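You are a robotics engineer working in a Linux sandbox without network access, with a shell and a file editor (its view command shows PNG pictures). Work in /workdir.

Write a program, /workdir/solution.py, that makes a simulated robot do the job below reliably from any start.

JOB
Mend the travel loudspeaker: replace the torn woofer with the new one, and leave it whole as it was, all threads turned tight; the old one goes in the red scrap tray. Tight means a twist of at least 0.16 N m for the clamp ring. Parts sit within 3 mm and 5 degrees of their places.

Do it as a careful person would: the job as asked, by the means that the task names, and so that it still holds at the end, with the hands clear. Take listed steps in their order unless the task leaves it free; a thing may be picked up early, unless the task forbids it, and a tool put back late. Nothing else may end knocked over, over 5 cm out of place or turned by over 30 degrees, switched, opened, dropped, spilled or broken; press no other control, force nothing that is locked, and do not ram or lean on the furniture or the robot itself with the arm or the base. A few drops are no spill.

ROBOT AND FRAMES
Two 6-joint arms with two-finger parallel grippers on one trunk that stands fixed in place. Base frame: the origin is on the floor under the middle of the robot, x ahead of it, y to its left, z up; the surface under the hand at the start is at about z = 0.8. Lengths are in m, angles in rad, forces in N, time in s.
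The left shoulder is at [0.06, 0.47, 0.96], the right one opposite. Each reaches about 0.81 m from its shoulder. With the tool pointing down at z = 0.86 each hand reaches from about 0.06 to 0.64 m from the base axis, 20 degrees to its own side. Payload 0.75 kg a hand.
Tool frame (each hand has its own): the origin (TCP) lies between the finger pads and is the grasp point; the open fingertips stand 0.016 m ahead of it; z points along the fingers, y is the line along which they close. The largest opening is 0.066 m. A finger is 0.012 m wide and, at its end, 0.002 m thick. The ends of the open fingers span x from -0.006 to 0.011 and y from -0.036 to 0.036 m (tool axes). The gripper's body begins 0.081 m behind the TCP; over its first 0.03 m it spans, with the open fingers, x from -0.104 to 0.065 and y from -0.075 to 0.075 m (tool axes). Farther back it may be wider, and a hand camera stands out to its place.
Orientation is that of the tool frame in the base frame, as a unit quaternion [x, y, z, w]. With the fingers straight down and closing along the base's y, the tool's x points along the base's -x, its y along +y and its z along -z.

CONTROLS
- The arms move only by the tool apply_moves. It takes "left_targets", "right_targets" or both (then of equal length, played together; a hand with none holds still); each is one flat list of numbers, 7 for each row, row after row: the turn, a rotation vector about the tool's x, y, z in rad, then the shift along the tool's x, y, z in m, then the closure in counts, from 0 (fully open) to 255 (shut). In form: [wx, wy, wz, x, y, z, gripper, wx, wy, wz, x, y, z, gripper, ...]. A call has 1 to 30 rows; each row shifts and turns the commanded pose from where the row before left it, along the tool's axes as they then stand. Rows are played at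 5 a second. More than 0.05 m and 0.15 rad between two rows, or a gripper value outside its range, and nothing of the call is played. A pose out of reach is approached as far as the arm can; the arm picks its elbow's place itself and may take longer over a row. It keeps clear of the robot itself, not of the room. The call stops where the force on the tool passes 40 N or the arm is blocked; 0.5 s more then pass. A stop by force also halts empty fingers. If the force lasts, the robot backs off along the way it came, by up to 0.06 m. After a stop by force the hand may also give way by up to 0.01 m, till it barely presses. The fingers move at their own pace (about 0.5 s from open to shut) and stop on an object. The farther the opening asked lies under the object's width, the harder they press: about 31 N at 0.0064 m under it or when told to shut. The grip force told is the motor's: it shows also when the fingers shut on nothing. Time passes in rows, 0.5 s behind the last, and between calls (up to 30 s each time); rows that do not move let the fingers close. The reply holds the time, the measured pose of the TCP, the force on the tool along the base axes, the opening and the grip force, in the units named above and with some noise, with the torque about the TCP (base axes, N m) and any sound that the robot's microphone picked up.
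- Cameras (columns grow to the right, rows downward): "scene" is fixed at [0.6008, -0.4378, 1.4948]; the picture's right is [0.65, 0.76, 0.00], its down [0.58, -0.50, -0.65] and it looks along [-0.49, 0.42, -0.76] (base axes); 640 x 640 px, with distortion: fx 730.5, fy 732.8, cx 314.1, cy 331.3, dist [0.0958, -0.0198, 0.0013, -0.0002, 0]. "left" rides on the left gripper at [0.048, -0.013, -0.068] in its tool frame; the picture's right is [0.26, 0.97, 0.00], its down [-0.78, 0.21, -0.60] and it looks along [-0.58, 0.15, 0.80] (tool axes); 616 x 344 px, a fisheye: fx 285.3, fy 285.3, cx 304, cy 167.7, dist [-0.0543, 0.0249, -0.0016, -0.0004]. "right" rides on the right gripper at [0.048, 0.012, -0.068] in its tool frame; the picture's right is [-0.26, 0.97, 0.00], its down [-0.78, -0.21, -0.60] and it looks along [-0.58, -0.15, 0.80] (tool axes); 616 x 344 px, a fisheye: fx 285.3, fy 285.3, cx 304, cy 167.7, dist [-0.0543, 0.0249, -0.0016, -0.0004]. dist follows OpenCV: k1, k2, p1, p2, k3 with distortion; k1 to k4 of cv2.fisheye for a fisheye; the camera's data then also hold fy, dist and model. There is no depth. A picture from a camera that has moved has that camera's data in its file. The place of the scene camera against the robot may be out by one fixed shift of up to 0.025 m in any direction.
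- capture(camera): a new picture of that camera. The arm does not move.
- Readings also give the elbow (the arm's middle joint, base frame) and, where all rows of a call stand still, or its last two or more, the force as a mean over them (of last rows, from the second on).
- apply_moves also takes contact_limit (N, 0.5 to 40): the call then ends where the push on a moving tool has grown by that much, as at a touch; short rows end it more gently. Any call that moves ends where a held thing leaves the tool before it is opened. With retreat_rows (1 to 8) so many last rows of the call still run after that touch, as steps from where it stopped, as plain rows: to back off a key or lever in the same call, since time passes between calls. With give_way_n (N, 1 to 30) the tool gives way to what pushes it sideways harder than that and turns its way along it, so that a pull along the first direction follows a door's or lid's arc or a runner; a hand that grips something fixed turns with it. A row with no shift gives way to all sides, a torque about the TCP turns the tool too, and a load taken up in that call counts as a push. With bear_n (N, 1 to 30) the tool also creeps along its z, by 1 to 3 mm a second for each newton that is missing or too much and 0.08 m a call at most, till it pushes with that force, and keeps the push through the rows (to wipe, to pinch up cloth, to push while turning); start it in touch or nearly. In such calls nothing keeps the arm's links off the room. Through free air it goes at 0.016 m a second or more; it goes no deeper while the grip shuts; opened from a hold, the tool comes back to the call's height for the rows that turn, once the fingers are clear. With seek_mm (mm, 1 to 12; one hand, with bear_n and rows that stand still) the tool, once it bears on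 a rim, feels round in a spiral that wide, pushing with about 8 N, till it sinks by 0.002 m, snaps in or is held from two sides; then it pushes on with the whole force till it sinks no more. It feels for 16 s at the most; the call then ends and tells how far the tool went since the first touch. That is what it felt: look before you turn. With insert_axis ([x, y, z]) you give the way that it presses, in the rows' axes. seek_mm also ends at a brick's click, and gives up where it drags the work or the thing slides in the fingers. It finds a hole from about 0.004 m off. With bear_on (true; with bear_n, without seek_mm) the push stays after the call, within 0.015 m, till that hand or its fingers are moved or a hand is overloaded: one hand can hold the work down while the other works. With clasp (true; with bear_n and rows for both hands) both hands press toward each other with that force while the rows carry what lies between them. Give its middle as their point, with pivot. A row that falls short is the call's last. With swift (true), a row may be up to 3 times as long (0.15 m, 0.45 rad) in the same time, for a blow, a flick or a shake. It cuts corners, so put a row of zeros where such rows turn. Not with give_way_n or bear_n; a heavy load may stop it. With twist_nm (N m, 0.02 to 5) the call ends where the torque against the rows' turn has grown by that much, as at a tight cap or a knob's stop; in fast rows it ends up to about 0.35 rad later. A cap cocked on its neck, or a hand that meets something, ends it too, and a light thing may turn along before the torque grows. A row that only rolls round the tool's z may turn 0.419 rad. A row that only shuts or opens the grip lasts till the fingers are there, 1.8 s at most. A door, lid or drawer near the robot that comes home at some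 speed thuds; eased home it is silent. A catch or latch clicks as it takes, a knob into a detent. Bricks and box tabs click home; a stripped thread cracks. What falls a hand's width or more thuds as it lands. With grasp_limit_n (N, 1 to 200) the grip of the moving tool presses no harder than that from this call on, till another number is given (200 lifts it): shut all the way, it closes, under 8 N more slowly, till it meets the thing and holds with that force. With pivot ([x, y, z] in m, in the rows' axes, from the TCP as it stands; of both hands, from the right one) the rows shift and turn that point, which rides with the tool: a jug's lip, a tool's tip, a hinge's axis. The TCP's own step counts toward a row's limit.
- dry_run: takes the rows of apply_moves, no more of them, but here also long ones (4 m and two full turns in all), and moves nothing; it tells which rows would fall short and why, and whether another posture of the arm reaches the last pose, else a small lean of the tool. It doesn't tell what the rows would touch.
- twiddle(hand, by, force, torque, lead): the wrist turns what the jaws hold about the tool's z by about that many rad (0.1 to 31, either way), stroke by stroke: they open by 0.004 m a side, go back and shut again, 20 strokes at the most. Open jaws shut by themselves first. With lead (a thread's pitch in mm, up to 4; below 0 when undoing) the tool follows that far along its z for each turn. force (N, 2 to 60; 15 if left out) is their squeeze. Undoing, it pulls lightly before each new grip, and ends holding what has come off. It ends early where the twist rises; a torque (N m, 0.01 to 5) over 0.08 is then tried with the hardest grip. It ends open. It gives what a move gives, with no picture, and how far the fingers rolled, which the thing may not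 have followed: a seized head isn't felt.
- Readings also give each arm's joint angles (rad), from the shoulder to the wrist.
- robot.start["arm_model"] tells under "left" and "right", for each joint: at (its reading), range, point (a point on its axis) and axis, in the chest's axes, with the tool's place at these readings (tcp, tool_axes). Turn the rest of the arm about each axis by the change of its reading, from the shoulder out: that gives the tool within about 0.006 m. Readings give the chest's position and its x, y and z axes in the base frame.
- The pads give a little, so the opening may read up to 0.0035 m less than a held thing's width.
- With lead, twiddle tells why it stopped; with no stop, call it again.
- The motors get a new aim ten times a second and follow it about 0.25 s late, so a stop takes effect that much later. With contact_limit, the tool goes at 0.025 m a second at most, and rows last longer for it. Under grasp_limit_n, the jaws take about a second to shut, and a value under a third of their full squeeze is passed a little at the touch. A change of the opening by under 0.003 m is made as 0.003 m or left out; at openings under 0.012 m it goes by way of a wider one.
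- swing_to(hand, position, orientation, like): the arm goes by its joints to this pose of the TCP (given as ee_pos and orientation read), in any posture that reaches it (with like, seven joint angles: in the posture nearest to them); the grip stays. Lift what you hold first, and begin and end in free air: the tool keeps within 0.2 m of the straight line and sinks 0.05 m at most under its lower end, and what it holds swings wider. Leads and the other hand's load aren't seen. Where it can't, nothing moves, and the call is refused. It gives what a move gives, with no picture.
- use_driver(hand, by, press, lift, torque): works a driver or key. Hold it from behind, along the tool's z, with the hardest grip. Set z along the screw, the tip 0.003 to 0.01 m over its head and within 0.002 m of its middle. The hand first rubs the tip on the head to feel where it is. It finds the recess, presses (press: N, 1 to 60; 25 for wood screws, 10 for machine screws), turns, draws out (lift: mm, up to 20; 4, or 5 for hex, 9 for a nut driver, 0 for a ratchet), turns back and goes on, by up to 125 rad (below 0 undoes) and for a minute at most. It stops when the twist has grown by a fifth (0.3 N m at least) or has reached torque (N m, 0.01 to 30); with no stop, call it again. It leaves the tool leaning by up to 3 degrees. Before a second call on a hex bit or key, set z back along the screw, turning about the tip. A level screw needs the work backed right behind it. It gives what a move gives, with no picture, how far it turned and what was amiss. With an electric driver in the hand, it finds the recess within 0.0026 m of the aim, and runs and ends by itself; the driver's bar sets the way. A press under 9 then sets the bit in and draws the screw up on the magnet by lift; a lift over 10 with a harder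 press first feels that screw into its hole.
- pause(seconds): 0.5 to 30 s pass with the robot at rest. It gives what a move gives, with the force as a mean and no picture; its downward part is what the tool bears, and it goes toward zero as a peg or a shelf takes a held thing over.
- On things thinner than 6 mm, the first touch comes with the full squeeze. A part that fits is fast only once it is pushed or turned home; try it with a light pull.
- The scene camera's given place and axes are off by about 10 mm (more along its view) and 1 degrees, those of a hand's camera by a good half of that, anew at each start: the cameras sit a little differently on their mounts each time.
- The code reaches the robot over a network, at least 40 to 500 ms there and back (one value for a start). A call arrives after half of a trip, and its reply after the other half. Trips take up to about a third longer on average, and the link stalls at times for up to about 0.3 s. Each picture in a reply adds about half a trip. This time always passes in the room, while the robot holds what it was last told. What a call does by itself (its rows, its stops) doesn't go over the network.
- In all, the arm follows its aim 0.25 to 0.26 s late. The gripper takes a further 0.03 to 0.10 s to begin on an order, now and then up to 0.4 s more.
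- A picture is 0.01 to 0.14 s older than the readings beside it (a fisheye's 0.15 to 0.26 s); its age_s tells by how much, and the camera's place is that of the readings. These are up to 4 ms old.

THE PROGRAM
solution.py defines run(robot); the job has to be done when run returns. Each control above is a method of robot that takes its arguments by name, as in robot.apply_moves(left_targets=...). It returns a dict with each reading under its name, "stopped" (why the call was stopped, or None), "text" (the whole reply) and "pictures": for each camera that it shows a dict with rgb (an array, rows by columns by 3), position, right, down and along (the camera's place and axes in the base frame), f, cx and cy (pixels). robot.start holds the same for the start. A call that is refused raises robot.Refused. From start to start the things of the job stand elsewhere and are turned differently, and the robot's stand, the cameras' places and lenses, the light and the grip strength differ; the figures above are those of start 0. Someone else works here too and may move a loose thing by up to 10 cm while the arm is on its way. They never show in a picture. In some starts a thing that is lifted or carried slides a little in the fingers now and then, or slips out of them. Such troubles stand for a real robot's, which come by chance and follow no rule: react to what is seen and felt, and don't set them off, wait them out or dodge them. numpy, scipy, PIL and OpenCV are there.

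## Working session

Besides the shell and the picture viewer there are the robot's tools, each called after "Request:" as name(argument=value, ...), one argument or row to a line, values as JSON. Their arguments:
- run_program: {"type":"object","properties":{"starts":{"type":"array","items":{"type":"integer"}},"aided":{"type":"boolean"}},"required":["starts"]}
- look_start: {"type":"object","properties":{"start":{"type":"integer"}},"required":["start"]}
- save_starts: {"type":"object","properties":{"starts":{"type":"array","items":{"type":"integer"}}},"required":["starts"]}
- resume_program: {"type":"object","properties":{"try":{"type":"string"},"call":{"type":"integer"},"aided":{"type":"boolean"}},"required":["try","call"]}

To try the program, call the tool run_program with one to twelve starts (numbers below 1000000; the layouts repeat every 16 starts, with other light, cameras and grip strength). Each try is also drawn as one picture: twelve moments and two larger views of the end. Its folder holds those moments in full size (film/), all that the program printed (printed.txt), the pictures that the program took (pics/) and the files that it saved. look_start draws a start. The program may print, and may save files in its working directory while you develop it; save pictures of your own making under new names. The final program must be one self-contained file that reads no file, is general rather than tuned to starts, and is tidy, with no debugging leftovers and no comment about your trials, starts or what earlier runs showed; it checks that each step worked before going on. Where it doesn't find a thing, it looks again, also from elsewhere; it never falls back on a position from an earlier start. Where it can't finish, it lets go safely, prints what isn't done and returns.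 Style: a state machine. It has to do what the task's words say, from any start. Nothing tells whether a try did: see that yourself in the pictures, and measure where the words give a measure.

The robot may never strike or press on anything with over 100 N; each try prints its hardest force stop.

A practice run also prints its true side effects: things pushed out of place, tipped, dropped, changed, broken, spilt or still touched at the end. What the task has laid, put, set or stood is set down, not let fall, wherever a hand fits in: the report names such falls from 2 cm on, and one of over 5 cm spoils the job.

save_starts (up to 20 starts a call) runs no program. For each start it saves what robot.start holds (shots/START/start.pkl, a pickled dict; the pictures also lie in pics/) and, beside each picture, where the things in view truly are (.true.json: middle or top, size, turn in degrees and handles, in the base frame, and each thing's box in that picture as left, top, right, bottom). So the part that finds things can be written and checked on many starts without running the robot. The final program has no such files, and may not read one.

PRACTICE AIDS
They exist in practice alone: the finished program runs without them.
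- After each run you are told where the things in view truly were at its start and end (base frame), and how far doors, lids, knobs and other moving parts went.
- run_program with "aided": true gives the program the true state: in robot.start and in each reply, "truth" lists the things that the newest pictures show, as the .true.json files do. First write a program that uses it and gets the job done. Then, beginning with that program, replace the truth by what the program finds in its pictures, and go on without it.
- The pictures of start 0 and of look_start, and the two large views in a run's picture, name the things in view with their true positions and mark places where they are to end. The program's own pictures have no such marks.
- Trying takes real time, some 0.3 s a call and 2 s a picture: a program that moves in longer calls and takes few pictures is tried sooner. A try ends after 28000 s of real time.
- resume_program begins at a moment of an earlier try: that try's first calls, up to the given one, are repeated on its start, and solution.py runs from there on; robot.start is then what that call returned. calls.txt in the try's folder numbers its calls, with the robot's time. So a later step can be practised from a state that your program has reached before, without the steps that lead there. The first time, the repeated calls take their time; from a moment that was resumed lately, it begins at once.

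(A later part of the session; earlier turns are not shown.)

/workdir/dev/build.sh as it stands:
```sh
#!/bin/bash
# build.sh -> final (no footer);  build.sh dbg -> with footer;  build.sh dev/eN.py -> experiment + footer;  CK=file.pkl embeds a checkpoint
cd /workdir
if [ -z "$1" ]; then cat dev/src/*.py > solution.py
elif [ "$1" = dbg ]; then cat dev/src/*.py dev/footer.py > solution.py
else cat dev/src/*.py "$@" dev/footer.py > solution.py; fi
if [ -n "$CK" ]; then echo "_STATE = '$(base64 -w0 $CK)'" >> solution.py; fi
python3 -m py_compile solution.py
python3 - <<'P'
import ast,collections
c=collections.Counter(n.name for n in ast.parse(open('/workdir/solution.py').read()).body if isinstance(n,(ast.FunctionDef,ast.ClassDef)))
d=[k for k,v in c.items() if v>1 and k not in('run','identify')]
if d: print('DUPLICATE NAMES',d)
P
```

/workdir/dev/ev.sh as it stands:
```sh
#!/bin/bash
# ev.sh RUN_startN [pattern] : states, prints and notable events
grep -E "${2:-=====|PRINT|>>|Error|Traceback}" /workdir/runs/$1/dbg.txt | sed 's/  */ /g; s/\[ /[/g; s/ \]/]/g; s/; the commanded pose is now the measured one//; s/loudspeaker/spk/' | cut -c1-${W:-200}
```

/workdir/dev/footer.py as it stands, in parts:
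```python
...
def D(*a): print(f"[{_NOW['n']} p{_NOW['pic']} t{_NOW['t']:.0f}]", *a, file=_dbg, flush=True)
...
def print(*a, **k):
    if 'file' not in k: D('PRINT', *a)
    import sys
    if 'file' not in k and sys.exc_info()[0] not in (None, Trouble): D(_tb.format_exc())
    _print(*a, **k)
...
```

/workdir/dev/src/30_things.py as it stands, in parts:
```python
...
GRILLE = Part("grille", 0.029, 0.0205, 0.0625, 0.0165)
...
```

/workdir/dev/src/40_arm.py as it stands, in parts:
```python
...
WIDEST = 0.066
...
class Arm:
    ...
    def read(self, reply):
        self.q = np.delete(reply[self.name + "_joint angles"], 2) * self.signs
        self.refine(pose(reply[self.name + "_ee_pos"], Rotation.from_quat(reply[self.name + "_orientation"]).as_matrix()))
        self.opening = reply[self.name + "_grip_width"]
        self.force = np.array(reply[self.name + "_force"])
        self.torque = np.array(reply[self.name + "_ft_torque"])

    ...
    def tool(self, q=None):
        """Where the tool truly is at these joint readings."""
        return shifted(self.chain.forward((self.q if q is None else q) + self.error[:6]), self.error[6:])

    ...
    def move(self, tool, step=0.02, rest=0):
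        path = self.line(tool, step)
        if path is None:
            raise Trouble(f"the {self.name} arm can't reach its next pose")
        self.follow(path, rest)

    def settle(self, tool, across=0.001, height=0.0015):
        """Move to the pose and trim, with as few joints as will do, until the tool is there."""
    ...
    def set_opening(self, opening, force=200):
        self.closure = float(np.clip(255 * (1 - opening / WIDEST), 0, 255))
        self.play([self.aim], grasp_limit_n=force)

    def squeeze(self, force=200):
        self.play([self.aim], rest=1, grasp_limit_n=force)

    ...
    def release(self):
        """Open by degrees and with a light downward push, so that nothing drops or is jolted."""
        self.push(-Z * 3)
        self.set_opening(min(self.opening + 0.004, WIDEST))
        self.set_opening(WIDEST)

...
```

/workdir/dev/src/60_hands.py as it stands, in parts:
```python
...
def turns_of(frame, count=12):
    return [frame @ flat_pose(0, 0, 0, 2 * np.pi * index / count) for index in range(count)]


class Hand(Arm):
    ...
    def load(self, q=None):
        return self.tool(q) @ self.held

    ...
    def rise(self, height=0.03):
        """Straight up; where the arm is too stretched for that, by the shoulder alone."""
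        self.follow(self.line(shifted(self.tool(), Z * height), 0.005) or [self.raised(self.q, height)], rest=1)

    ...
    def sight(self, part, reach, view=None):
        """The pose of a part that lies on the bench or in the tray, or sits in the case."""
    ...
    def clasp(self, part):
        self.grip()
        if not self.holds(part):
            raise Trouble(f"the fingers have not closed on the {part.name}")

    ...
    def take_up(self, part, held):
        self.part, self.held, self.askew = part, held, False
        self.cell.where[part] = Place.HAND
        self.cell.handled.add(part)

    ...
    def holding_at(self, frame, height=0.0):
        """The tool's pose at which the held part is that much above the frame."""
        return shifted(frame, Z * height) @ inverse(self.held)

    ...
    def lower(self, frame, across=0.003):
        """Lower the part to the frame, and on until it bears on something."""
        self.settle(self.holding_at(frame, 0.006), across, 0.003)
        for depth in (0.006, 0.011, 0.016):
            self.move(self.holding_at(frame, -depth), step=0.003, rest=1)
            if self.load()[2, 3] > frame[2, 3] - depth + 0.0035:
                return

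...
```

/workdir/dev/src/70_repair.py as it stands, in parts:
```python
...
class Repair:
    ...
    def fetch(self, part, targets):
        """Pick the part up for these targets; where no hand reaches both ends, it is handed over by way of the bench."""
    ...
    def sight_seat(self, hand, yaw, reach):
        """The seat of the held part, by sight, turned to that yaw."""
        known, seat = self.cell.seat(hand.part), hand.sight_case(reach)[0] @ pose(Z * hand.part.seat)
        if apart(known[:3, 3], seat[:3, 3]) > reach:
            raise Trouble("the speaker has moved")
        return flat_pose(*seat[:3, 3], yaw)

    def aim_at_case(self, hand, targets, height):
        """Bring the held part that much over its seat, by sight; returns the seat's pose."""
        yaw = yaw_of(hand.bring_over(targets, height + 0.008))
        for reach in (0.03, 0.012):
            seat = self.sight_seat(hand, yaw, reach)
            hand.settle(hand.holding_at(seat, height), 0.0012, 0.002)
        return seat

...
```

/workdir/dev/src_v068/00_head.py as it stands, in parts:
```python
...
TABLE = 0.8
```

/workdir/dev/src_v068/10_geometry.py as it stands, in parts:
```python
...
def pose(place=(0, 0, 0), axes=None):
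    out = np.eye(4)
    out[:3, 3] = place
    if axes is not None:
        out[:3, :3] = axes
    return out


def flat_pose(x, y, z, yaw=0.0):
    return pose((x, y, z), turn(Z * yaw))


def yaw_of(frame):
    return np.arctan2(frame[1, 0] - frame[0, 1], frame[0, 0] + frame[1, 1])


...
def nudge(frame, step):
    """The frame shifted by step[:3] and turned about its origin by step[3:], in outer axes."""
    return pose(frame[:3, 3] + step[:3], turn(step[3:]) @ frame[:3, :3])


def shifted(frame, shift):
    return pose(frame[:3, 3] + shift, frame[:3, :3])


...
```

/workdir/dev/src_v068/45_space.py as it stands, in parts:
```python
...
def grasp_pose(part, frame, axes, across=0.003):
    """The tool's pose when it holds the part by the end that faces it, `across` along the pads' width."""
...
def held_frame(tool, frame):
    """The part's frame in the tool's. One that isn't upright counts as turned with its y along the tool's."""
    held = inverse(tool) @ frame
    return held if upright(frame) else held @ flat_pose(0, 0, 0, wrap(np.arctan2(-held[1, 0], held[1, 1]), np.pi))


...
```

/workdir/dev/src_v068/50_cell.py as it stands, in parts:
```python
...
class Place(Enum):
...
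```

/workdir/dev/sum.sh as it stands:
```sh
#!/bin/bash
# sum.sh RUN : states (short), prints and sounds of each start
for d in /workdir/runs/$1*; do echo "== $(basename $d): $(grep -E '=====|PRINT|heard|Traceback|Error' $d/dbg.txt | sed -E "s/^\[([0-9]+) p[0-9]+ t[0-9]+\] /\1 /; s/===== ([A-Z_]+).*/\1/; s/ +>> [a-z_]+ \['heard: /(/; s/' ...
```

```bash
cd /workdir; dev/sum.sh 077; for s in 18 22 25 29; do echo == $s; W=170 dev/ev.sh 077_start$s '\] seat |SEAT_RING|TIGHTEN'; done; W=250 dev/ev.sh 077_start22 '.' | awk '/FIT_GRILLE/{f=1} f' | head -40
```

```text
== 077_start18: 2 SEARCH 3 CALIBRATE 17 PULL_GRILLE 42(pop) 59 UNSCREW 143 SCRAP 156 !put the torn woofer in the scrap tray: the fingers have not closed on the torn woofer 164 SCRAP 190 INSERT 224 SEAT_RING 256 TIGHTEN 357 FIT_GRILLE 391 PRESS_GRILLE 400(snap) 403 CHECK 407 !The loudspeaker is mended. 407 END 
== 077_start22: 2 SEARCH 3 CALIBRATE 18 PULL_GRILLE 47(pop) 63 UNSCREW 148 SCRAP 159 !put the torn woofer in the scrap tray: the right arm was stopped in row 9 (right hand): the held thing le 166 SEARCH 172 SCRAP 198 INSERT 231 SEAT_RING 265 TIGHTEN 363 FIT_GRILLE 395 !set the grille on: the right arm was stopped in row 1 (right hand): the force on the tool passed its limi 403 SEARCH 409 PRESS_GRILLE 420(snap) 423 CHECK 427 !The loudspeaker is mended. 427 END 
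== 077_start25: 2 SEARCH 3 CALIBRATE 17 SLIDE 39 PULL_GRILLE 62(pop) 77 UNSCREW 160 SCRAP 184 INSERT 239 SEAT_RING 293 TIGHTEN 395 FIT_GRILLE 408 !set the grille on: the loudspeaker is not where it was 412 PUT_DOWN 422 SEARCH 424 FIT_GRILLE 463 PRESS_GRILLE 472(snap) 475 CHECK 478 !The loudspeaker is mended. 478 END 
== 077_start29: 2 SEARCH 3 CALIBRATE 19 SEARCH 20 SLIDE 39 PULL_GRILLE 58(pop) 73 UNSCREW 161 SCRAP 188 INSERT 233 SEAT_RING 266 TIGHTEN 361 FIT_GRILLE 399 PRESS_GRILLE 408(snap) 411 CHECK 415 !The loudspeaker is mended. 415 END 
== 18
[204 p35 t360] seat new woofer [1.4 -0.9 31.9] w 0.0385
[212 p36 t367] seat new woofer [-0.5 -0.3 22.8] w 0.0385
[224 p37 t381] ===== SEAT_RING spk [403 -90 824] y-90 t0 | grille [365 26 810] y-90 t0 | ring [314 -111 808] y40 t0 | torn [321 128 816] y-150 t0 | new [403 -58 843] y-14
[237 p41 t398] seat clamp ring [0.8 -0.8 30.9] w 0.0491
[242 p42 t402] seat clamp ring [-0.3 0.7 24.5] w 0.0491
[252 p43 t412] seat clamp ring [-0.1 -0. 15.] w 0.0499
[256 p44 t416] ===== TIGHTEN spk [403 -90 824] y-90 t0 | grille [365 26 810] y-90 t0 | ring [403 -59 856] y43 t0 | torn [321 128 816] y-150 t0 | new [403 -58 843] y-148 t
[372 p59 t589] seat grille [1. -1.1 34.3] w 0.0564
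[376 p60 t592] seat grille [-1.1 0.5 25.] w 0.0564
== 22
[213 p38 t386] seat new woofer [0.6 1.4 30.2] w 0.0387
[218 p39 t391] seat new woofer [0.1 0.5 23.6] w 0.0387
[231 p40 t406] ===== SEAT_RING spk [359 -163 824] y-73 t0 | grille [396 -56 810] y-90 t0 | ring [274 -184 808] y-43 t0 | torn [327 36 816] y-33 t0 | new [350 -132 843] y-
[244 p44 t424] seat clamp ring [-0.7 0.8 31.5] w 0.0495
[251 p45 t430] seat clamp ring [-0.1 0.3 25.1] w 0.0495
[261 p46 t441] seat clamp ring [0.3 0.2 13.4] w 0.0501
[265 p47 t444] ===== TIGHTEN spk [359 -163 824] y-73 t0 | grille [396 -56 810] y-90 t0 | ring [350 -133 856] y-25 t0 | torn [327 36 816] y-33 t0 | new [350 -132 843] y-14
[378 p62 t626] seat grille [-0.1 -0.2 35.] w 0.0561
[383 p63 t631] seat grille [-0.1 0.4 23.5] w 0.0561
== 25
[222 p40 t472] seat new woofer [2.8 1.5 30.7] w 0.0384
[226 p41 t477] seat new woofer [0.3 -0.2 24.2] w 0.0384
[239 p42 t496] ===== SEAT_RING spk [491 74 824] y-94 t0 | grille [398 75 810] y0 t0 | ring [505 199 808] y41 t0 | torn [392 189 816] y-68 t0 | new [494 104 843] y23 t0
[252 p46 t516] seat clamp ring [-1.1 0.4 32.6] w 0.0499
[259 p47 t524] seat clamp ring [0.3 -0.7 25.8] w 0.0499
[269 p48 t537] seat clamp ring [1. -0.6 14.5] w 0.0507
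[274 p49 t542] seat clamp ring [-0.4 0.7 13.3] w 0.0507
[289 p50 t560] seat clamp ring [0.1 -0.2 15.2] w 0.0507
[293 p51 t565] ===== TIGHTEN spk [491 74 824] y-94 t0 | grille [398 75 810] y0 t0 | ring [494 105 856] y7 t0 | torn [392 189 816] y-68 t0 | new [494 104 843] y23 t0
[439 p72 t827] seat grille [-2.8 1.3 36.2] w 0.0563
[446 p73 t836] seat grille [0.2 0. 24.3] w 0.0563
== 29
[205 p37 t430] seat new woofer [0.7 -0.4 30.] w 0.0384
[212 p38 t438] seat new woofer [-0. -0.1 22.8] w 0.0384
[233 p39 t466] ===== SEAT_RING spk [490 -95 824] y-46 t0 | grille [390 43 810] y0 t0 | ring [399 -128 808] y10 t0 | torn [476 148 816] y31 t0 | new [469 -73 843] y-44 t0
[248 p43 t491] seat clamp ring [-1. -0.4 33.2] w 0.0498
[252 p44 t496] seat clamp ring [1.2 -0.4 24.5] w 0.0498
[262 p45 t509] seat clamp ring [-0.1 0.3 13.6] w 0.0505
[266 p46 t514] ===== TIGHTEN spk [490 -95 824] y-46 t0 | grille [390 43 810] y0 t0 | ring [468 -73 856] y-67 t0 | torn [476 148 816] y31 t0 | new [469 -73 843] y-44 t0
[379 p61 t716] seat grille [1.1 2. 33.8] w 0.0562
[383 p62 t721] seat grille [0.7 1. 26.4] w 0.0562
[363 p58 t603] ===== FIT_GRILLE spk [360 -163 824] y-73 t0 | grille [396 -56 810] y-90 t0 | ring [351 -133 851] y-40 t0 | torn [327 36 816] y-33 t0 | new [351 -133 843] y-141 t0
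[372 p60 t617] settle right 5 [-0.1 -0.1 -0.3 0.1 0.3 0.5]
[378 p62 t626] learn right 101 0.79 miss [-0.3 0.1 -0.2 -0.1 0. -0.9] rest [-0.1 0. -0.1 -0.1 -0. -0.5] case [353.5 -135.6] -72.9 err [0.5 -0.1 -0. -3.1 -0. -2.6] [-0.3 2.6 -1.5]
[378 p62 t626] seat grille [-0.1 -0.2 35.] w 0.0561
[382 p62 t631] settle right 4 [0.2 0.4 -1.4 0.1 0. -0.]
[383 p63 t631] learn right 110 0.77 miss [0.2 0. 0. -0.2 -0.1 -0.4] rest [0.1 0. -0. -0.2 -0.1 -0.3] case [353.4 -135.5] -73.0 err [0.6 -0.1 -0. -3. -0. -2.6] [-0.3 2.6 -1.5]
[383 p63 t631] seat grille [-0.1 0.4 23.5] w 0.0561
[386 p63 t634] settle right 3 [-0.3 -0.8 -1.4 -0.3 -0. 0.1]
[391 p63 t640] settle right 5 [0.3 0.5 0.3 -0.2 0.1 -0.1]
[395 p63 t645] >> apply_moves ['stopped in row 1 (right hand): the force on the tool passed its limit at 40 N (the readings are from after the stop)']
[395 p63 t645] PRINT set the grille on: the right arm was stopped in row 1 (right hand): the force on the tool passed its limit at 40 N (the readings are from after the stop)
[403 p63 t654] ===== SEARCH spk [360 -159 824] y-78 t0 | grille [353 -129 854] y-75 t0 | ring [353 -129 851] y-16 t0 | torn [327 36 816] y-33 t0 | new [353 -129 843] y-116 t0
[407 p65 t659] learn right 189 0.81 miss [2.4 4.2 -0.1 -0.1 -0.4 -5.] rest [0. -0. -0.1 -0.1 -0.2 0.] case [355. -131.3] -78.1 err [0.6 -0.1 -0. -3. 0.1 -2.5] [-0.3 2.6 -1.5]
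[409 p66 t663] learn right 167 0.87 miss [0.3 -0.2 0.3 -0. -0.4 0.2] rest [0.1 -0.1 0.2 -0. -0.3 0.1] case [354.8 -131.3] -78.1 err [0.6 -0. -0. -2.9 0.1 -2.5] [-0.2 2.5 -1.3]
[409 p66 t663] identify grille 2 [355.2 -131.2 820.5] (array([354.7, -131.3, 853.3]), 1) | [' grille [353 -129 854] y-75 t0 ']
[409 p66 t663] judge grille [-0. 0.1 1.1] 0.5
[409 p66 t663] ===== PRESS_GRILLE spk [360 -159 824] y-78 t0 | grille [353 -129 854] y-75 t0 | ring [353 -129 851] y-16 t0 | torn [327 36 816] y-33 t0 | new [353 -129 843] y-116 t0
[412 p67 t677] learn right 168 1.02 miss [0.4 -0.2 -0.6 -0.1 0.1 -0.1] rest [0.1 0. -0.3 -0.1 0.1 -0.] case [355.2 -131.2] -78.1 err [0.6 -0. -0.1 -2.9 0. -2.5] [-0.3 2.5 -1.1]
[416 p67 t683] settle right 3 [0.7 0.8 -0.4 0.2 -0. -0.2]
[418 p67 t686] push right -12.0 F [-0.1 -0.4 13.1] z 879.5
[419 p67 t687] push right -16.0 F [-0.3 -1.4 16.7] z 879.4
[420 p67 t688] >> apply_moves ['heard: snap']
[420 p67 t688] push right -20.0 F [0.4 -0.8 21.5] z 878.5
[423 p68 t692] learn right 145 1.02 miss [0.2 0.4 -0.2 0. -0.1 -0.1] rest [0.1 0.1 -0.2 -0. -0.1 -0.1] case [355.2 -131.1] -78.1 err [0.6 -0. -0. -2.9 0. -2.5] [-0.3 2.5 -1.]
[423 p68 t692] ===== CHECK spk [360 -159 824] y-78 t0 | grille [353 -129 852] y-75 t0 | ring [353 -129 851] y-16 t0 | torn [327 36 816] y-33 t0 | new [353 -129 843] y-116 t0
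[427 p69 t708] PRINT The spk is mended.
[427 p69 t708] ===== END spk [360 -159 824] y-78 t0 | grille [353 -129 852] y-75 t0 | ring [353 -129 851] y-16 t0 | torn [327 36 816] y-33 t0 | new [353 -129 843] y-116 t0
```

```bash
cd /workdir; cat dev/calls.py; python3 dev/calls.py 077_start22 384 404 right
```

```text
# calls.py RUN from to [arm]: compact per-call readings
import sys,pickle,glob,numpy as np
np.set_printoptions(precision=1,suppress=True,linewidth=220)
d=glob.glob(f'/workdir/runs/{sys.argv[1]}*')[0]; LOG,V=pickle.load(open(d+'/log.pkl','rb'))
first=int(open(d+'/dbg.txt').readline().split()[0][1:]); off=first if first>2 else 0
a,b=int(sys.argv[2]),int(sys.argv[3]); last={}
for i,(m,k,r) in enumerate(LOG,1+off):
    if not a<=i<=b: continue
    if m=='capture':
        T={t['name']:t for t in r.get('truth') or [] if 'centre' in t}
        s=' | '.join(f"{n.split()[-1 if 'woofer' not in n else 0][:5]} {np.round(np.array(T[n]['centre'])*1e3).astype(int)} y{T[n]['yaw']:.0f} t{T[n]['tilt']}" for n in ('travel loudspeaker','round grille','clamp ring','torn woofer','new woofer') if n in T and (last.get(n)!=(T[n]['centre'],T[n]['yaw'])))
        for n in T: last[n]=(T[n]['centre'],T[n].get('yaw'))
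        print(i,'look',k['camera'][0],' '.join(s.split())); continue
    arm=sys.argv[4] if len(sys.argv)>4 else k.get('hand') or ('left' if 'left_targets' in k else 'right')
    rows=np.reshape(k.get(arm+'_targets',[]),(-1,7))
    o={x:y for x,y in k.items() if x in('twist_nm','grasp_limit_n')}
    s=f"{i} {m[:5]} {arm[0]} n{len(rows)} t{r['t']:.0f} p{np.array(r[arm+'_ee_pos'])*1e3} q5 {r[arm+'_joint angles'][6]:.2f} F{np.round(r[arm+'_force']).astype(int)} Tz{r[arm+'_ft_torque'][2]:.2f} w{r[arm+'_grip_width']*1e3:.1f} {o or ''} {(r['stopped'] or '')[:60]} {r.get('heard') or ''}"
    print(' '.join(s.split()))
384 swing r n0 t632 p[ 351. -138.3 887.1] q5 2.26 F[ 1 2 -1] Tz0.01 w56.1
385 apply r n2 t633 p[ 350.6 -139.6 887. ] q5 2.27 F[-2 -1 -1] Tz-0.03 w56.1
386 apply r n2 t634 p[ 350.7 -139.5 887.2] q5 2.27 F[2 0 0] Tz0.01 w56.1
387 swing r n0 t635 p[ 350.7 -139.5 887.2] q5 2.27 F[0 1 0] Tz-0.02 w56.1
388 apply r n6 t637 p[ 352.4 -137.5 874.8] q5 2.26 F[ 1 -1 3] Tz0.04 w56.1
389 apply r n2 t638 p[ 351.9 -137.8 873.9] q5 2.26 F[1 1 0] Tz-0.04 w56.1
390 apply r n2 t639 p[ 351.5 -138.3 873.9] q5 2.26 F[ 1 0 -2] Tz0.01 w56.1
391 apply r n2 t640 p[ 351.5 -138.3 873.9] q5 2.26 F[-1 -1 -1] Tz-0.05 w56.1
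392 apply r n7 t642 p[ 352.1 -138.3 862. ] q5 2.25 F[0 0 1] Tz0.01 w56.1
393 apply r n4 t643 p[ 352.6 -138.1 860.2] q5 2.24 F[ 1 -1 13] Tz0.08 w56.1
394 apply r n2 t644 p[ 352.6 -138.1 860.3] q5 2.24 F[ 0 -2 4] Tz0.06 w56.1
395 apply r n1 t645 p[ 353.4 -138.5 861.5] q5 2.24 F[ 0 -1 0] Tz-0.05 w60.0 {'grasp_limit_n': 200} stopped in row 1 (right hand): the force on the tool passed
396 swing r n0 t646 p[ 353.2 -138.1 861.7] q5 2.24 F[-2 -1 0] Tz0.00 w60.0
397 swing r n0 t647 p[ 352.6 -138. 862. ] q5 2.24 F[ 1 0 -2] Tz0.01 w60.0
398 apply r n2 t648 p[ 353. -138.4 861.9] q5 2.24 F[-1 0 1] Tz-0.02 w60.0
399 apply r n1 t649 p[ 352.8 -138.2 861.9] q5 2.24 F[0 0 0] Tz-0.04 w63.9 {'grasp_limit_n': 200}
400 apply r n1 t650 p[ 352.8 -138.3 861.8] q5 2.24 F[ 0 -1 1] Tz-0.01 w63.9 {'grasp_limit_n': 200}
401 apply r n9 t652 p[ 351.6 -139. 888.7] q5 2.26 F[ 0 0 -2] Tz-0.04 w63.9
402 apply r n0 t653 p[ 351.8 -138.8 889.1] q5 2.26 F[ 0 0 -2] Tz-0.03 w63.9 {'grasp_limit_n': 200}
403 apply r n1 t654 p[ 352. -138.5 889.5] q5 2.26 F[ 0 0 -3] Tz-0.06 w63.9 {'grasp_limit_n': 200}
404 apply r n10 t657 p[ 366.8 -124.9 1019.9] q5 2.33 F[-1 0 -2] Tz-0.04 w63.9
```

```bash
cd /workdir; cat > dev/ringyaw.py <<'E'
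# ringyaw.py PATTERNS: ring's yaw against the case from the last TIGHTEN's final turn to the end (aided logs)
import pickle,glob,re,os,sys,numpy as np
def T(r): return {t['name']:t for t in r.get('truth') or [] if 'centre' in t}
w=lambda a:(a+180)%360-180
for d in sorted(sum([glob.glob('/workdir/runs/'+p+'*') for p in sys.argv[1:]],[])):
    if not os.path.exists(d+'/log.pkl'): continue
    txt=open(d+'/dbg.txt').read().split('\n'); first=int(txt[0].split()[0][1:]); off=first if first>2 else 0
    sc=[l for l in txt if '] screw' in l]
    if not sc or not any('FIT_GRILLE' in l for l in txt): continue
    n=int(sc[-1].split()[0][1:]); LOG=pickle.load(open(d+'/log.pkl','rb'))[0]; out=[]; last=None
    for i,(m,k,r) in enumerate(LOG,1+off):
        t=T(r)
        if i<n or 'clamp ring' not in t or 'travel loudspeaker' not in t: continue
        y=w(t['clamp ring']['yaw']-t['travel loudspeaker']['yaw'])
        if last is None: y0=y; last=y
        if abs(w(y-last))>=2: out.append(f'{i}:{w(y-y0):+.0f}'); last=y
    print(os.path.basename(d),n,'Tz',sc[-1].split()[6],'net',f'{w(y-y0):+.0f}',' '.join(out))
E
python3 dev/ringyaw.py 05 06 07
```

```text
050_start3 334 Tz 0.31 net -1 
050_start4 307 Tz 0.3 net +1 
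050_start5 323 Tz 0.38 net -1 
051_start11 310 Tz 0.34 net +0 
057_start6 339 Tz 0.4 net +0 
057_start8 407 Tz 0.33 net +0 
061_start7 483 Tz 0.39 net +0 
062_start10 318 Tz 0.32 net +0 
062_start12 322 Tz 0.32 net +3 352:+3
062_start15 467 Tz 0.31 net -1 
062_start2 332 Tz 0.32 net +0 
062_start9 399 Tz 0.3 net -1 
067_start0 335 Tz 0.3 net +0 
067_start13 457 Tz 0.36 net +0 519:+4 551:+0
067_start14 351 Tz 0.3 net +12 409:+12
067_start15 345 Tz 0.42 net +0 
067_start17 320 Tz 0.31 net +0 
067_start19 322 Tz 0.35 net +0 
068_start18 354 Tz 0.31 net +0 
068_start20 356 Tz 0.34 net +0 
068_start21 321 Tz 0.28 net +1 
068_start23 331 Tz 0.37 net +0 
068_start24 324 Tz 0.3 net +0 
068_start25 394 Tz 0.49 net +0 
068_start26 318 Tz 0.38 net +1 
068_start27 324 Tz 0.31 net +0 
068_start28 320 Tz 0.56 net +0 
076_start1 1094 Tz 0.35 net +0 
076_start12 1141 Tz 0.34 net +0 
076_start2 1126 Tz 0.32 net +0 
076_start5 972 Tz 0.31 net +0 
076_start6 1050 Tz 0.29 net +1 
077_start18 352 Tz 0.3 net +1 
077_start22 358 Tz 0.57 net +29 393:+34 395:+29
077_start25 390 Tz 0.33 net +0 
077_start29 356 Tz 0.32 net +0 
```

```bash
cd /workdir; cat > dev/tr.py <<'E'
# tr.py RUN a b arm: readings with the truth per call
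import sys,pickle,glob,numpy as np
np.set_printoptions(precision=1,suppress=True,linewidth=220)
d=glob.glob(f'/workdir/runs/{sys.argv[1]}*')[0]; LOG,V=pickle.load(open(d+'/log.pkl','rb'))
first=int(open(d+'/dbg.txt').readline().split()[0][1:]); off=first if first>2 else 0
a,b=int(sys.argv[2]),int(sys.argv[3]); names=sys.argv[4] if len(sys.argv)>4 else 'sgrn'
N=dict(s='travel loudspeaker',g='round grille',r='clamp ring',n='new woofer',t='torn woofer')
for i,(m,k,r) in enumerate(LOG,1+off):
    if not a<=i<=b: continue
    T={t['name']:t for t in r.get('truth') or [] if 'centre' in t}
    s=' | '.join(f"{c} {np.round(np.array(T[N[c]]['centre'])*1e3).astype(int)} y{T[N[c]]['yaw']:.0f} t{T[N[c]]['tilt']}" for c in names if N[c] in T)
    if m=='capture': print(i,'look'); continue
    arm=k.get('hand') or ('left' if 'left_targets' in k else 'right')
    print(' '.join(f"{i} {m[:2]}{arm[0]} z{r[arm+'_ee_pos'][2]*1e3:.1f} q{r[arm+'_joint angles'][6]:.2f} F{np.round(r[arm+'_force']).astype(int)} T{r[arm+'_ft_torque'][2]:.2f} w{r[arm+'_grip_width']*1e3:.1f} {s}".split()))
E
python3 dev/tr.py 077_start22 343 362 srn; echo; python3 dev/tr.py 077_start22 390 397; echo; python3 dev/tr.py 067_start14 405 411;  dev/sum.sh 067_start14; python3 dev/tr.py 067_start13 517 520; python3 dev/tr.py 067_start13 550 552; dev/sum.sh 067_start13; python3 dev/tr.py 062_start12 350 353
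```

```text
343 apr z883.2 q-0.02 F[1 1 2] T0.04 w66.0 s [ 360 -163 824] y-72 t0 | r [ 350 -133 851] y-25 t0 | n [ 351 -133 843] y-139 t0
344 swr z881.0 q-0.02 F[-1 0 2] T-0.01 w66.0 s [ 360 -163 824] y-72 t0 | r [ 350 -133 851] y-25 t0 | n [ 351 -133 843] y-139 t0
345 apr z864.0 q-0.02 F[1 0 2] T0.00 w66.0 s [ 360 -163 824] y-72 t0 | r [ 350 -133 851] y-25 t0 | n [ 351 -133 843] y-139 t0
346 apr z864.0 q-0.02 F[ 0 -1 -1] T0.00 w66.0 s [ 360 -163 824] y-72 t0 | r [ 350 -133 851] y-25 t0 | n [ 351 -133 843] y-139 t0
347 apr z864.0 q-0.02 F[-1 -1 -1] T0.03 w66.0 s [ 360 -163 824] y-72 t0 | r [ 350 -133 851] y-25 t0 | n [ 351 -133 843] y-139 t0
348 apr z864.3 q-0.02 F[-1 -1 0] T-0.02 w49.8 s [ 360 -163 824] y-72 t0 | r [ 351 -133 851] y-25 t0 | n [ 351 -133 844] y-139 t0
349 apr z864.2 q-0.02 F[1 0 0] T-0.02 w49.2 s [ 360 -163 824] y-72 t0 | r [ 351 -133 851] y-25 t0 | n [ 351 -133 844] y-139 t0
350 apr z864.1 q-0.02 F[ 0 1 12] T-0.02 w49.2 s [ 360 -163 824] y-72 t0 | r [ 351 -133 851] y-25 t0 | n [ 351 -133 843] y-139 t0
351 look
352 apr z864.1 q0.01 F[-2 0 12] T0.06 w49.2 s [ 360 -163 824] y-72 t0 | r [ 351 -133 851] y-27 t0 | n [ 351 -133 843] y-139 t0
353 apr z864.1 q0.07 F[-1 -1 12] T0.06 w49.2 s [ 360 -163 824] y-72 t0 | r [ 351 -133 851] y-30 t0 | n [ 351 -133 843] y-139 t0
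354 apr z864.1 q0.11 F[-1 -3 9] T0.06 w49.2 s [ 360 -163 824] y-72 t0 | r [ 351 -133 851] y-32 t0 | n [ 351 -133 843] y-139 t0
355 apr z864.1 q0.13 F[-1 -1 10] T0.27 w49.2 s [ 360 -163 824] y-72 t0 | r [ 351 -133 851] y-33 t0 | n [ 351 -133 843] y-139 t0
356 apr z864.1 q0.18 F[ 2 1 13] T0.31 w49.2 s [ 360 -163 824] y-72 t0 | r [ 351 -133 851] y-36 t0 | n [ 351 -133 843] y-139 t0
357 apr z864.0 q0.22 F[ 2 0 13] T0.39 w49.2 s [ 360 -163 824] y-72 t0 | r [ 351 -133 851] y-38 t0 | n [ 351 -133 843] y-139 t0
358 apr z863.9 q0.25 F[ 1 0 12] T0.57 w49.2 s [ 360 -163 824] y-73 t0 | r [ 351 -133 851] y-40 t0 | n [ 351 -133 843] y-141 t0
359 apr z864.0 q0.25 F[1 2 4] T0.06 w49.2 s [ 360 -163 824] y-73 t0 | r [ 351 -133 851] y-40 t0 | n [ 351 -133 843] y-141 t0
360 apr z863.8 q0.25 F[0 1 0] T0.00 w53.4 s [ 360 -163 824] y-73 t0 | r [ 351 -133 851] y-40 t0 | n [ 351 -133 843] y-141 t0
361 apr z863.7 q0.25 F[ 0 0 -1] T-0.03 w66.0 s [ 360 -163 824] y-73 t0 | r [ 351 -133 851] y-40 t0 | n [ 351 -133 843] y-141 t0
362 apr z881.6 q0.25 F[ 0 -1 -3] T-0.02 w66.0 s [ 360 -163 824] y-73 t0 | r [ 351 -133 851] y-40 t0 | n [ 351 -133 843] y-141 t0

390 apr z873.9 q2.26 F[ 1 0 -2] T0.01 w56.1 s [ 360 -163 824] y-73 t0 | g [ 351 -134 868] y-74 t1 | r [ 351 -133 851] y-40 t0 | n [ 351 -133 843] y-141 t0
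391 apr z873.9 q2.26 F[-1 -1 -1] T-0.05 w56.1 s [ 360 -163 824] y-73 t0 | g [ 351 -134 868] y-74 t1 | r [ 351 -133 851] y-40 t0 | n [ 351 -133 843] y-141 t0
392 apr z862.0 q2.25 F[0 0 1] T0.01 w56.1 s [ 360 -163 824] y-73 t0 | g [ 351 -133 856] y-74 t1 | r [ 351 -133 851] y-40 t0 | n [ 351 -133 843] y-141 t0
393 apr z860.2 q2.24 F[ 1 -1 13] T0.08 w56.1 s [ 357 -164 824] y-80 t0 | g [ 352 -134 854] y-73 t0 | r [ 351 -134 851] y-13 t0 | n [ 351 -134 843] y-127 t0
394 apr z860.3 q2.24 F[ 0 -2 4] T0.06 w56.1 s [ 357 -164 824] y-80 t0 | g [ 352 -134 854] y-73 t0 | r [ 351 -134 851] y-13 t0 | n [ 351 -134 843] y-127 t0
395 apr z861.5 q2.24 F[ 0 -1 0] T-0.05 w60.0 s [ 360 -159 824] y-78 t0 | g [ 353 -129 854] y-75 t0 | r [ 353 -129 851] y-16 t0 | n [ 353 -129 843] y-116 t0
396 swl z1049.1 q-0.55 F[1 0 0] T0.01 w66.0 s [ 360 -159 824] y-78 t0 | g [ 353 -129 854] y-75 t0 | r [ 353 -129 851] y-16 t0 | n [ 353 -129 843] y-116 t0
397 swr z862.0 q2.24 F[ 1 0 -2] T0.01 w60.0 s [ 360 -159 824] y-78 t0 | g [ 353 -129 854] y-75 t0 | r [ 353 -129 851] y-16 t0 | n [ 353 -129 843] y-116 t0

405 apl z886.3 q-2.41 F[ 4 -4 0] T-0.03 w57.0 s [421 35 824] y-138 t0 | g [444 55 875] y-138 t1 | r [444 55 851] y-34 t0 | n [444 55 843] y-107 t0
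406 swl z886.3 q-2.41 F[ 2 -2 0] T-0.01 w57.0 s [421 35 824] y-138 t0 | g [444 55 875] y-138 t1 | r [444 55 851] y-34 t0 | n [444 55 843] y-107 t0
407 apl z871.8 q-2.41 F[-3 4 0] T0.00 w57.0 s [421 35 824] y-138 t0 | g [444 56 860] y-138 t1 | r [444 55 851] y-34 t0 | n [444 55 843] y-107 t0
408 apl z871.6 q-2.41 F[ 3 -1 0] T-0.02 w57.0 s [421 35 824] y-138 t0 | g [444 56 860] y-138 t1 | r [444 55 851] y-34 t0 | n [444 55 843] y-107 t0
409 apl z865.4 q-2.41 F[-1 2 6] T-0.01 w57.0 s [422 35 824] y-141 t0 | g [445 55 854] y-138 t2 | r [446 55 851] y-25 t0 | n [446 55 843] y-104 t0
410 apl z865.4 q-2.41 F[0 0 4] T0.00 w57.0 s [422 35 824] y-141 t0 | g [445 55 854] y-138 t2 | r [446 55 851] y-25 t0 | n [446 55 843] y-104 t0
411 apl z865.4 q-2.41 F[-1 1 0] T-0.02 w60.9 s [422 35 824] y-141 t0 | g [446 55 854] y-138 t0 | r [446 55 851] y-25 t0 | n [446 55 843] y-104 t0
== 067_start14: 2 SEARCH 3 CALIBRATE 17 SEARCH 18 SLIDE 37 PULL_GRILLE 58(pop) 73 UNSCREW 157 SCRAP 184 INSERT 225 SEAT_RING 254 TIGHTEN 356 FIT_GRILLE 369 !set the grille on: the loudspeaker is not where it was 372 PUT_DOWN 382 SEARCH 384 FIT_GRILLE 414 PRESS_GRILLE 423(snap) 426 CHECK 429 !The loudspeaker is mended. 429 END 
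517 apr z872.6 q-0.20 F[-1 -2 0] T0.01 w56.9 s [ 536 -163 824] y-47 t0 | g [ 516 -141 863] y-47 t1 | r [ 515 -140 851] y27 t0 | n [ 516 -140 843] y114 t0
518 apr z868.5 q-0.20 F[5 2 1] T0.00 w56.9 s [ 536 -163 824] y-47 t0 | g [ 515 -141 859] y-47 t1 | r [ 515 -140 851] y27 t0 | n [ 516 -140 843] y114 t0
519 apr z860.2 q-0.20 F[0 0 5] T0.00 w56.2 s [ 535 -162 824] y-46 t0 | g [ 514 -140 855] y-38 t5 | r [ 513 -140 851] y32 t0 | n [ 514 -140 843] y125 t0
520 apr z860.0 q-0.20 F[0 0 6] T0.01 w56.2 s [ 535 -162 824] y-46 t0 | g [ 514 -139 855] y-38 t4 | r [ 513 -140 851] y32 t0 | n [ 514 -140 844] y125 t0
550 apr z862.6 q-2.80 F[0 1 0] T0.03 w56.2 s [ 535 -162 824] y-46 t0 | g [ 513 -140 852] y-39 t0 | r [ 513 -140 851] y32 t0 | n [ 514 -140 844] y125 t0
551 apr z861.7 q-2.63 F[-3 -7 0] T0.00 w56.2 s [495 -95 824] y-46 t0 | g [474 -72 853] y-39 t0 | r [474 -72 851] y28 t0 | n [474 -73 844] y120 t0
552 apr z861.7 q-2.63 F[3 3 7] T0.02 w56.2 s [495 -94 824] y-46 t0 | g [474 -72 852] y-39 t0 | r [474 -72 851] y28 t0 | n [473 -73 844] y120 t0
== 067_start13: 2 SEARCH 3 CALIBRATE 18 SLIDE 34 PULL_GRILLE 56(pop) 71 UNSCREW 160 SCRAP 190 INSERT 224 !put the new woofer in: the new woofer is not where it was 228 SEARCH 236 STAND_UP 264 SEARCH 270 INSERT 284 !put the new woofer in: the loudspeaker is not where it was 287 PUT_DOWN 297 SEARCH 299 INSERT 332 SEAT_RING 361 TIGHTEN 462 FIT_GRILLE 479 !set the grille on: the loudspeaker is not where it was 483 PUT_DOWN 493 SEARCH 495 FIT_GRILLE 525 PRESS_GRILLE 536(snap) 539 SLIDE_BACK 556 CHECK 560 !The loudspeaker is mended. 560 END 
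350 apl z872.3 q-0.63 F[ 0 1 -1] T-0.01 w56.2 s [348 -16 824] y-82 t0 | g [342 14 863] y-82 t2 | r [343 15 851] y-26 t0 | n [344 15 843] y134 t0
351 apl z872.3 q-0.63 F[ 0 0 -1] T0.03 w56.2 s [348 -16 824] y-82 t0 | g [342 14 863] y-82 t2 | r [343 15 851] y-26 t0 | n [344 15 843] y134 t0
352 apl z862.7 q-0.63 F[1 0 9] T0.00 w56.2 s [347 -17 824] y-84 t0 | g [344 13 854] y-82 t1 | r [344 13 851] y-25 t0 | n [345 13 843] y113 t0
353 apl z862.7 q-0.63 F[0 1 5] T0.00 w56.2 s [347 -17 824] y-84 t0 | g [344 13 854] y-82 t1 | r [344 13 851] y-25 t0 | n [345 13 843] y113 t0
```

```bash
cd /workdir; cat > /tmp/gdown.py <<'E'
import pickle,glob,re,os,sys,numpy as np
np.set_printoptions(precision=1,suppress=True,linewidth=220,floatmode='fixed')
def T(r): return {t['name']:t for t in r.get('truth') or [] if 'centre' in t}
w=lambda a:(a+180)%360-180
c=lambda t,n:np.array(t[n]['centre'])*1e3
G,R,N,S='round grille','clamp ring','new woofer','travel loudspeaker'
for d in sorted(sum([glob.glob('/workdir/runs/'+p+'*') for p in sys.argv[1:]],[])):
    if not os.path.exists(d+'/log.pkl'): continue
    LOG=pickle.load(open(d+'/log.pkl','rb'))[0]
    for i in range(3,len(LOG)-4):
        t0,t1=T(LOG[i-1][2]),T(LOG[i][2]); m,k,r=LOG[i]
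        if m!='apply_moves' or not all(x in t0 and x in t1 for x in (G,R,N,S)): continue
        if not(c(t0,G)[2]>=855.5>c(t1,G)[2] and np.linalg.norm((c(t1,G)-c(t1,R))[:2])<6 and np.linalg.norm((c(t0,N)-c(t0,R))[:2])<4): continue
        arm='left' if 'left_targets' in k else 'right'
        t2=T(LOG[i+4][2])
        if not all(x in t2 for x in (G,R,N,S)): continue
        off=np.mean([(c(T(rr),G)-c(T(rr),R))[:2] for _,_,rr in LOG[i-3:i] if G in T(rr) and R in T(rr)],axis=0)
        dy=lambda n:w(t2[n]['yaw']-t0[n]['yaw'])
        print(os.path.basename(d),i+1,'from',c(t0,G)[2],'off',off,'tilt',t0[G]['tilt'],t1[G]['tilt'],'F',np.round(r[arm+'_force']).astype(int),f"w{r[arm+'_grip_width']*1e3:.1f} case {np.linalg.norm(c(t2,S)-c(t0,S)):.0f}mm {dy(S):+.0f} ring {w(dy(R)-dy(S)):+.0f} woofer {w(dy(N)-dy(S)):+.0f} grille {dy(G):+.0f} relyaw {w(t0[G]['yaw']-t0[S]['yaw']):.0f}")
E
python3 /tmp/gdown.py 05 06 07
```

```text
050_start3 359 from 862.0 off [0.0 0.0] tilt 1 1 F [-2 -1 11] w56.4 case 0mm +0 ring +0 woofer +0 grille +1 relyaw 0
050_start4 343 from 862.0 off [1.3 1.3] tilt 0 1 F [ 1 -2 12] w56.4 case 0mm +0 ring +0 woofer +0 grille +0 relyaw 1
050_start5 352 from 860.0 off [ 0.7 -0.3] tilt 6 2 F [ 0 -1 10] w56.1 case 0mm +0 ring +0 woofer +0 grille -9 relyaw -1
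051_start11 339 from 863.0 off [-0.7 -0.3] tilt 3 2 F [1 0 8] w56.7 case 0mm +0 ring +0 woofer +0 grille +3 relyaw 0
057_start6 370 from 863.0 off [-0.7  0.7] tilt 5 4 F [-2 -2  7] w56.8 case 0mm +0 ring +0 woofer +0 grille -1 relyaw 0
057_start8 437 from 862.0 off [0.7 0.0] tilt 0 0 F [ 0  1 12] w56.3 case 0mm +0 ring +0 woofer +0 grille +0 relyaw -1
061_start7 319 from 856.0 off [1.0 0.7] tilt 8 0 F [0 0 1] w60.1 case 1mm +0 ring +0 woofer -2 grille -2 relyaw -1
062_start10 348 from 862.0 off [0.3 0.3] tilt 2 1 F [-1 -3 13] w56.1 case 0mm +0 ring +0 woofer +0 grille +4 relyaw 0
062_start12 352 from 863.0 off [-0.7 -1.3] tilt 2 1 F [1 0 9] w56.2 case 1mm -2 ring +3 woofer -19 grille +0 relyaw 0
062_start15 500 from 863.0 off [0.3 0.3] tilt 3 0 F [-2 -1 13] w56.4 case 0mm +0 ring +0 woofer +0 grille -1 relyaw 0
062_start2 363 from 864.0 off [-0.7  1.0] tilt 4 3 F [-3 -3  5] w56.2 case 1mm +0 ring +0 woofer +0 grille -1 relyaw 1
062_start9 447 from 863.0 off [-1.0  1.0] tilt 1 0 F [ 1 -2  9] w56.2 case 0mm +0 ring +0 woofer +0 grille +0 relyaw 0
067_start0 365 from 862.0 off [0.0 0.3] tilt 1 1 F [1 0 6] w56.2 case 5mm -1 ring +1 woofer -16 grille +2 relyaw 1
067_start13 519 from 859.0 off [ 0.3 -1.0] tilt 1 5 F [0 0 5] w56.2 case 1mm +1 ring +4 woofer +10 grille +8 relyaw 0
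067_start14 409 from 860.0 off [0.0 0.7] tilt 1 2 F [-1  2  6] w57.0 case 1mm -3 ring +12 woofer +6 grille +0 relyaw 0
067_start15 379 from 862.0 off [1.0 0.3] tilt 4 1 F [ 0 -2 12] w56.1 case 0mm +0 ring +0 woofer +0 grille -1 relyaw 0
067_start17 398 from 864.0 off [0.7 0.3] tilt 1 1 F [ 0 -2  9] w56.1 case 0mm +0 ring +0 woofer +0 grille +0 relyaw 0
067_start19 355 from 862.0 off [-0.7 -0.3] tilt 4 4 F [-2  3  9] w56.2 case 0mm +0 ring +0 woofer +0 grille +0 relyaw 0
068_start18 399 from 864.0 off [0.0 1.0] tilt 1 1 F [2 2 6] w56.4 case 1mm +0 ring +0 woofer +1 grille +0 relyaw 0
068_start20 389 from 866.0 off [1.0 0.0] tilt 1 0 F [ 3 -1 12] w56.2 case 0mm +0 ring +0 woofer +0 grille +0 relyaw 0
068_start21 353 from 862.0 off [-0.7 -0.3] tilt 1 1 F [-1  2  7] w56.2 case 0mm -1 ring +1 woofer +1 grille +0 relyaw 0
068_start23 365 from 863.0 off [-0.7 -0.3] tilt 1 0 F [-3  7  5] w56.2 case 0mm +0 ring +0 woofer +1 grille -1 relyaw 1
068_start24 356 from 861.0 off [-0.3  0.3] tilt 1 0 F [-1  0 13] w56.3 case 0mm +0 ring +0 woofer +0 grille -1 relyaw 0
068_start25 464 from 862.0 off [0.7 0.3] tilt 1 0 F [2 0 7] w56.3 case 1mm -2 ring +0 woofer -9 grille +0 relyaw 0
068_start26 348 from 862.0 off [1.0 0.3] tilt 0 3 F [1 0 4] w56.0 case 5mm -5 ring +1 woofer -32 grille -3 relyaw 0
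068_start27 355 from 862.0 off [ 1.0 -0.3] tilt 2 1 F [-2  1 11] w56.4 case 1mm +0 ring +0 woofer -1 grille +5 relyaw 0
068_start28 352 from 863.0 off [0.0 0.0] tilt 1 1 F [ 0 -1  6] w56.3 case 0mm +0 ring +0 woofer +0 grille +1 relyaw -1
076_start1 1131 from 863.0 off [0.0 0.0] tilt 1 0 F [0 0 8] w56.3 case 1mm +1 ring -1 woofer -1 grille +3 relyaw 0
076_start12 1175 from 863.0 off [ 1.0 -1.0] tilt 0 0 F [ 0 -1 13] w56.9 case 1mm +0 ring +0 woofer +0 grille +0 relyaw 0
076_start2 1157 from 865.0 off [0.3 0.7] tilt 4 4 F [-1 -1  6] w56.2 case 0mm +0 ring +0 woofer +0 grille +1 relyaw 0
076_start5 1004 from 864.0 off [0.0 0.0] tilt 2 1 F [0 0 9] w56.2 case 1mm +0 ring +0 woofer +0 grille -1 relyaw 0
077_start18 385 from 863.0 off [0.7 0.3] tilt 1 0 F [-1 -2  4] w56.4 case 1mm -1 ring +1 woofer +2 grille -1 relyaw 0
077_start22 393 from 856.0 off [ 0.0 -0.7] tilt 1 0 F [ 1 -1 13] w56.1 case 4mm -5 ring +29 woofer +30 grille -1 relyaw -1
077_start25 458 from 860.0 off [0.0 0.3] tilt 0 0 F [-2  1  8] w56.3 case 0mm +0 ring +0 woofer +0 grille -1 relyaw 0
077_start29 393 from 864.0 off [0.7 0.7] tilt 0 1 F [-1 -1  6] w56.2 case 1mm +0 ring +0 woofer -1 grille +0 relyaw 1
```

```bash
cd /workdir; cat > dev/e45.py <<'E'


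KINDS = 'GDHW'; CYCLES = 32
def state():
    T = _NOW['truth']; g = lambda n: np.r_[np.array(T[n]['centre']) * 1e3, T[n]['yaw'], T[n]['tilt']] if n in T else np.full(5, np.nan)
    return np.array([g('travel loudspeaker'), g('clamp ring'), g('new woofer'), g('round grille')])
def wrap180(a): return (a + 180) % 360 - 180
def delta(a, b):
    d = b - a; spin = wrap180(d[2, 3] - d[0, 3]); ring = wrap180(d[1, 3] - d[0, 3]); moved = np.linalg.norm(d[0, :2])
    return f"case {moved:.0f} {wrap180(d[0, 3]):.0f} ring {ring:.0f} spin {spin:.0f} z{b[3, 2]:.0f} t{b[3, 4]:.0f}" + (' KICK' if abs(spin) > 3 or abs(ring) > 2 or not moved < 3.5 else '')
def experiment(r):
    rng = np.random.default_rng(_NOW['n']); kinds = ''.join(''.join(rng.permutation(list(KINDS))) for _ in range(40))
    cell = r.cell
    targets = turns_of(cell.seat(GRILLE), 6)
    hand = r.fetch(GRILLE, targets)
    seat = r.aim_at_case(hand, targets, 0.025)
    for n in range(CYCLES):
        kind = kinds[n]; a = rng.uniform(0, 6.3)
        aim = nudge(seat, np.r_[np.cos(a) * 0.0005, np.sin(a) * 0.0005, 0, rng.normal(0, 0.012, 2), 0])
        s0 = state()
        if kind == 'G':
            hand.lower(aim @ pose(Z * 0.004), 0.0008); s1 = state(); hand.release()
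        else:
            hand.settle(hand.holding_at(aim, {'D': 0.0055, 'H': 0.009, 'W': 0.009}[kind]), 0.0008, 0.0015)
            hand.squeeze(2)
            if kind == 'W': hand.move(hand.holding_at(aim, -0.001), 0.002, rest=1)
            s1 = state()
            hand.set_opening(hand.opening + 0.004, 2); hand.set_opening(WIDEST)
        s2 = state()
        D('CYCLE', n, kind, 'at', delta(s0, s1), '| end', delta(s0, s2))
        if not (s2[3, 2] < 855.5 and s2[3, 4] < 2 and np.linalg.norm(s2[3, :2] - s2[1, :2]) < 2): hand.part = None; hand.rise(); D('STOP'); return
        axes = hand.tool()[:3, :3]; hand.part = None; cell.where[GRILLE] = Place.CASE
        seat = shifted(seat, np.r_[(s2[1, :2] - s0[1, :2]) * 1e-3, 0])
        if n % 4 == 3 or np.linalg.norm(s2[1, :2] - s0[1, :2]) > 1.5:
            hand.rise(0.025); seat = flat_pose(*hand.sight(GRILLE, 0.03)[:2, 3], TABLE + GRILLE.seat, yaw_of(seat))
        loose = shifted(seat, Z * 0.0013)
        hand.settle(grasp_pose(GRILLE, loose, axes)); hand.clasp(GRILLE)
        hand.take_up(GRILLE, held_frame(hand.tool(), loose)); s3 = state()
        hand.rise(0.022); s4 = state()
        D('LIFT', n, 'grip', delta(s2, s3), '| lift', delta(s3, s4), 'case z', s4[0, 2])
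        if s4[0, 2] > 826: D('STOP'); return
        seat = r.sight_seat(hand, yaw_of(seat), 0.012)
E
sed -n '/^def grasp_pose/,/^def /p;/^def held_frame/,/^def /p' dev/src/45_space.py; ls runs/077_start22/*FIT* runs/077_start29/*FIT* runs/077_start18/*FIT* runs/077_start25/*FIT*; CK=runs/077_start22/ck_0363_FIT_GRILLE.pkl dev/build.sh dev/e45.py
```

```text
def grasp_pose(part, frame, axes, across=0.003):
    """The tool's pose when it holds the part by the end that faces it, `across` along the pads' width."""
    face, up = frame[:3, 3], frame[:3, 2]
    if up @ axes[:, 2] > 0:
        face, up = face - up * part.height, -up
    grip = part.grip if upright(frame) else max(part.grip, 0.0095)
    pad = np.array([across, 0.0, TIP[2] - grip / 2])
    return placed(face - up * (grip + (lowest_corner(axes, up) - pad) @ (up @ axes)), axes, pad)


def held_frame(tool, frame):
def held_frame(tool, frame):
    """The part's frame in the tool's. One that isn't upright counts as turned with its y along the tool's."""
    held = inverse(tool) @ frame
    return held if upright(frame) else held @ flat_pose(0, 0, 0, wrap(np.arctan2(-held[1, 0], held[1, 1]), np.pi))


def posture_ok(q, margin=0.1):
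runs/077_start18/ck_0357_FIT_GRILLE.pkl
runs/077_start22/ck_0363_FIT_GRILLE.pkl
runs/077_start25/ck_0395_FIT_GRILLE.pkl
runs/077_start25/ck_0424_FIT_GRILLE.pkl
runs/077_start29/ck_0361_FIT_GRILLE.pkl
```

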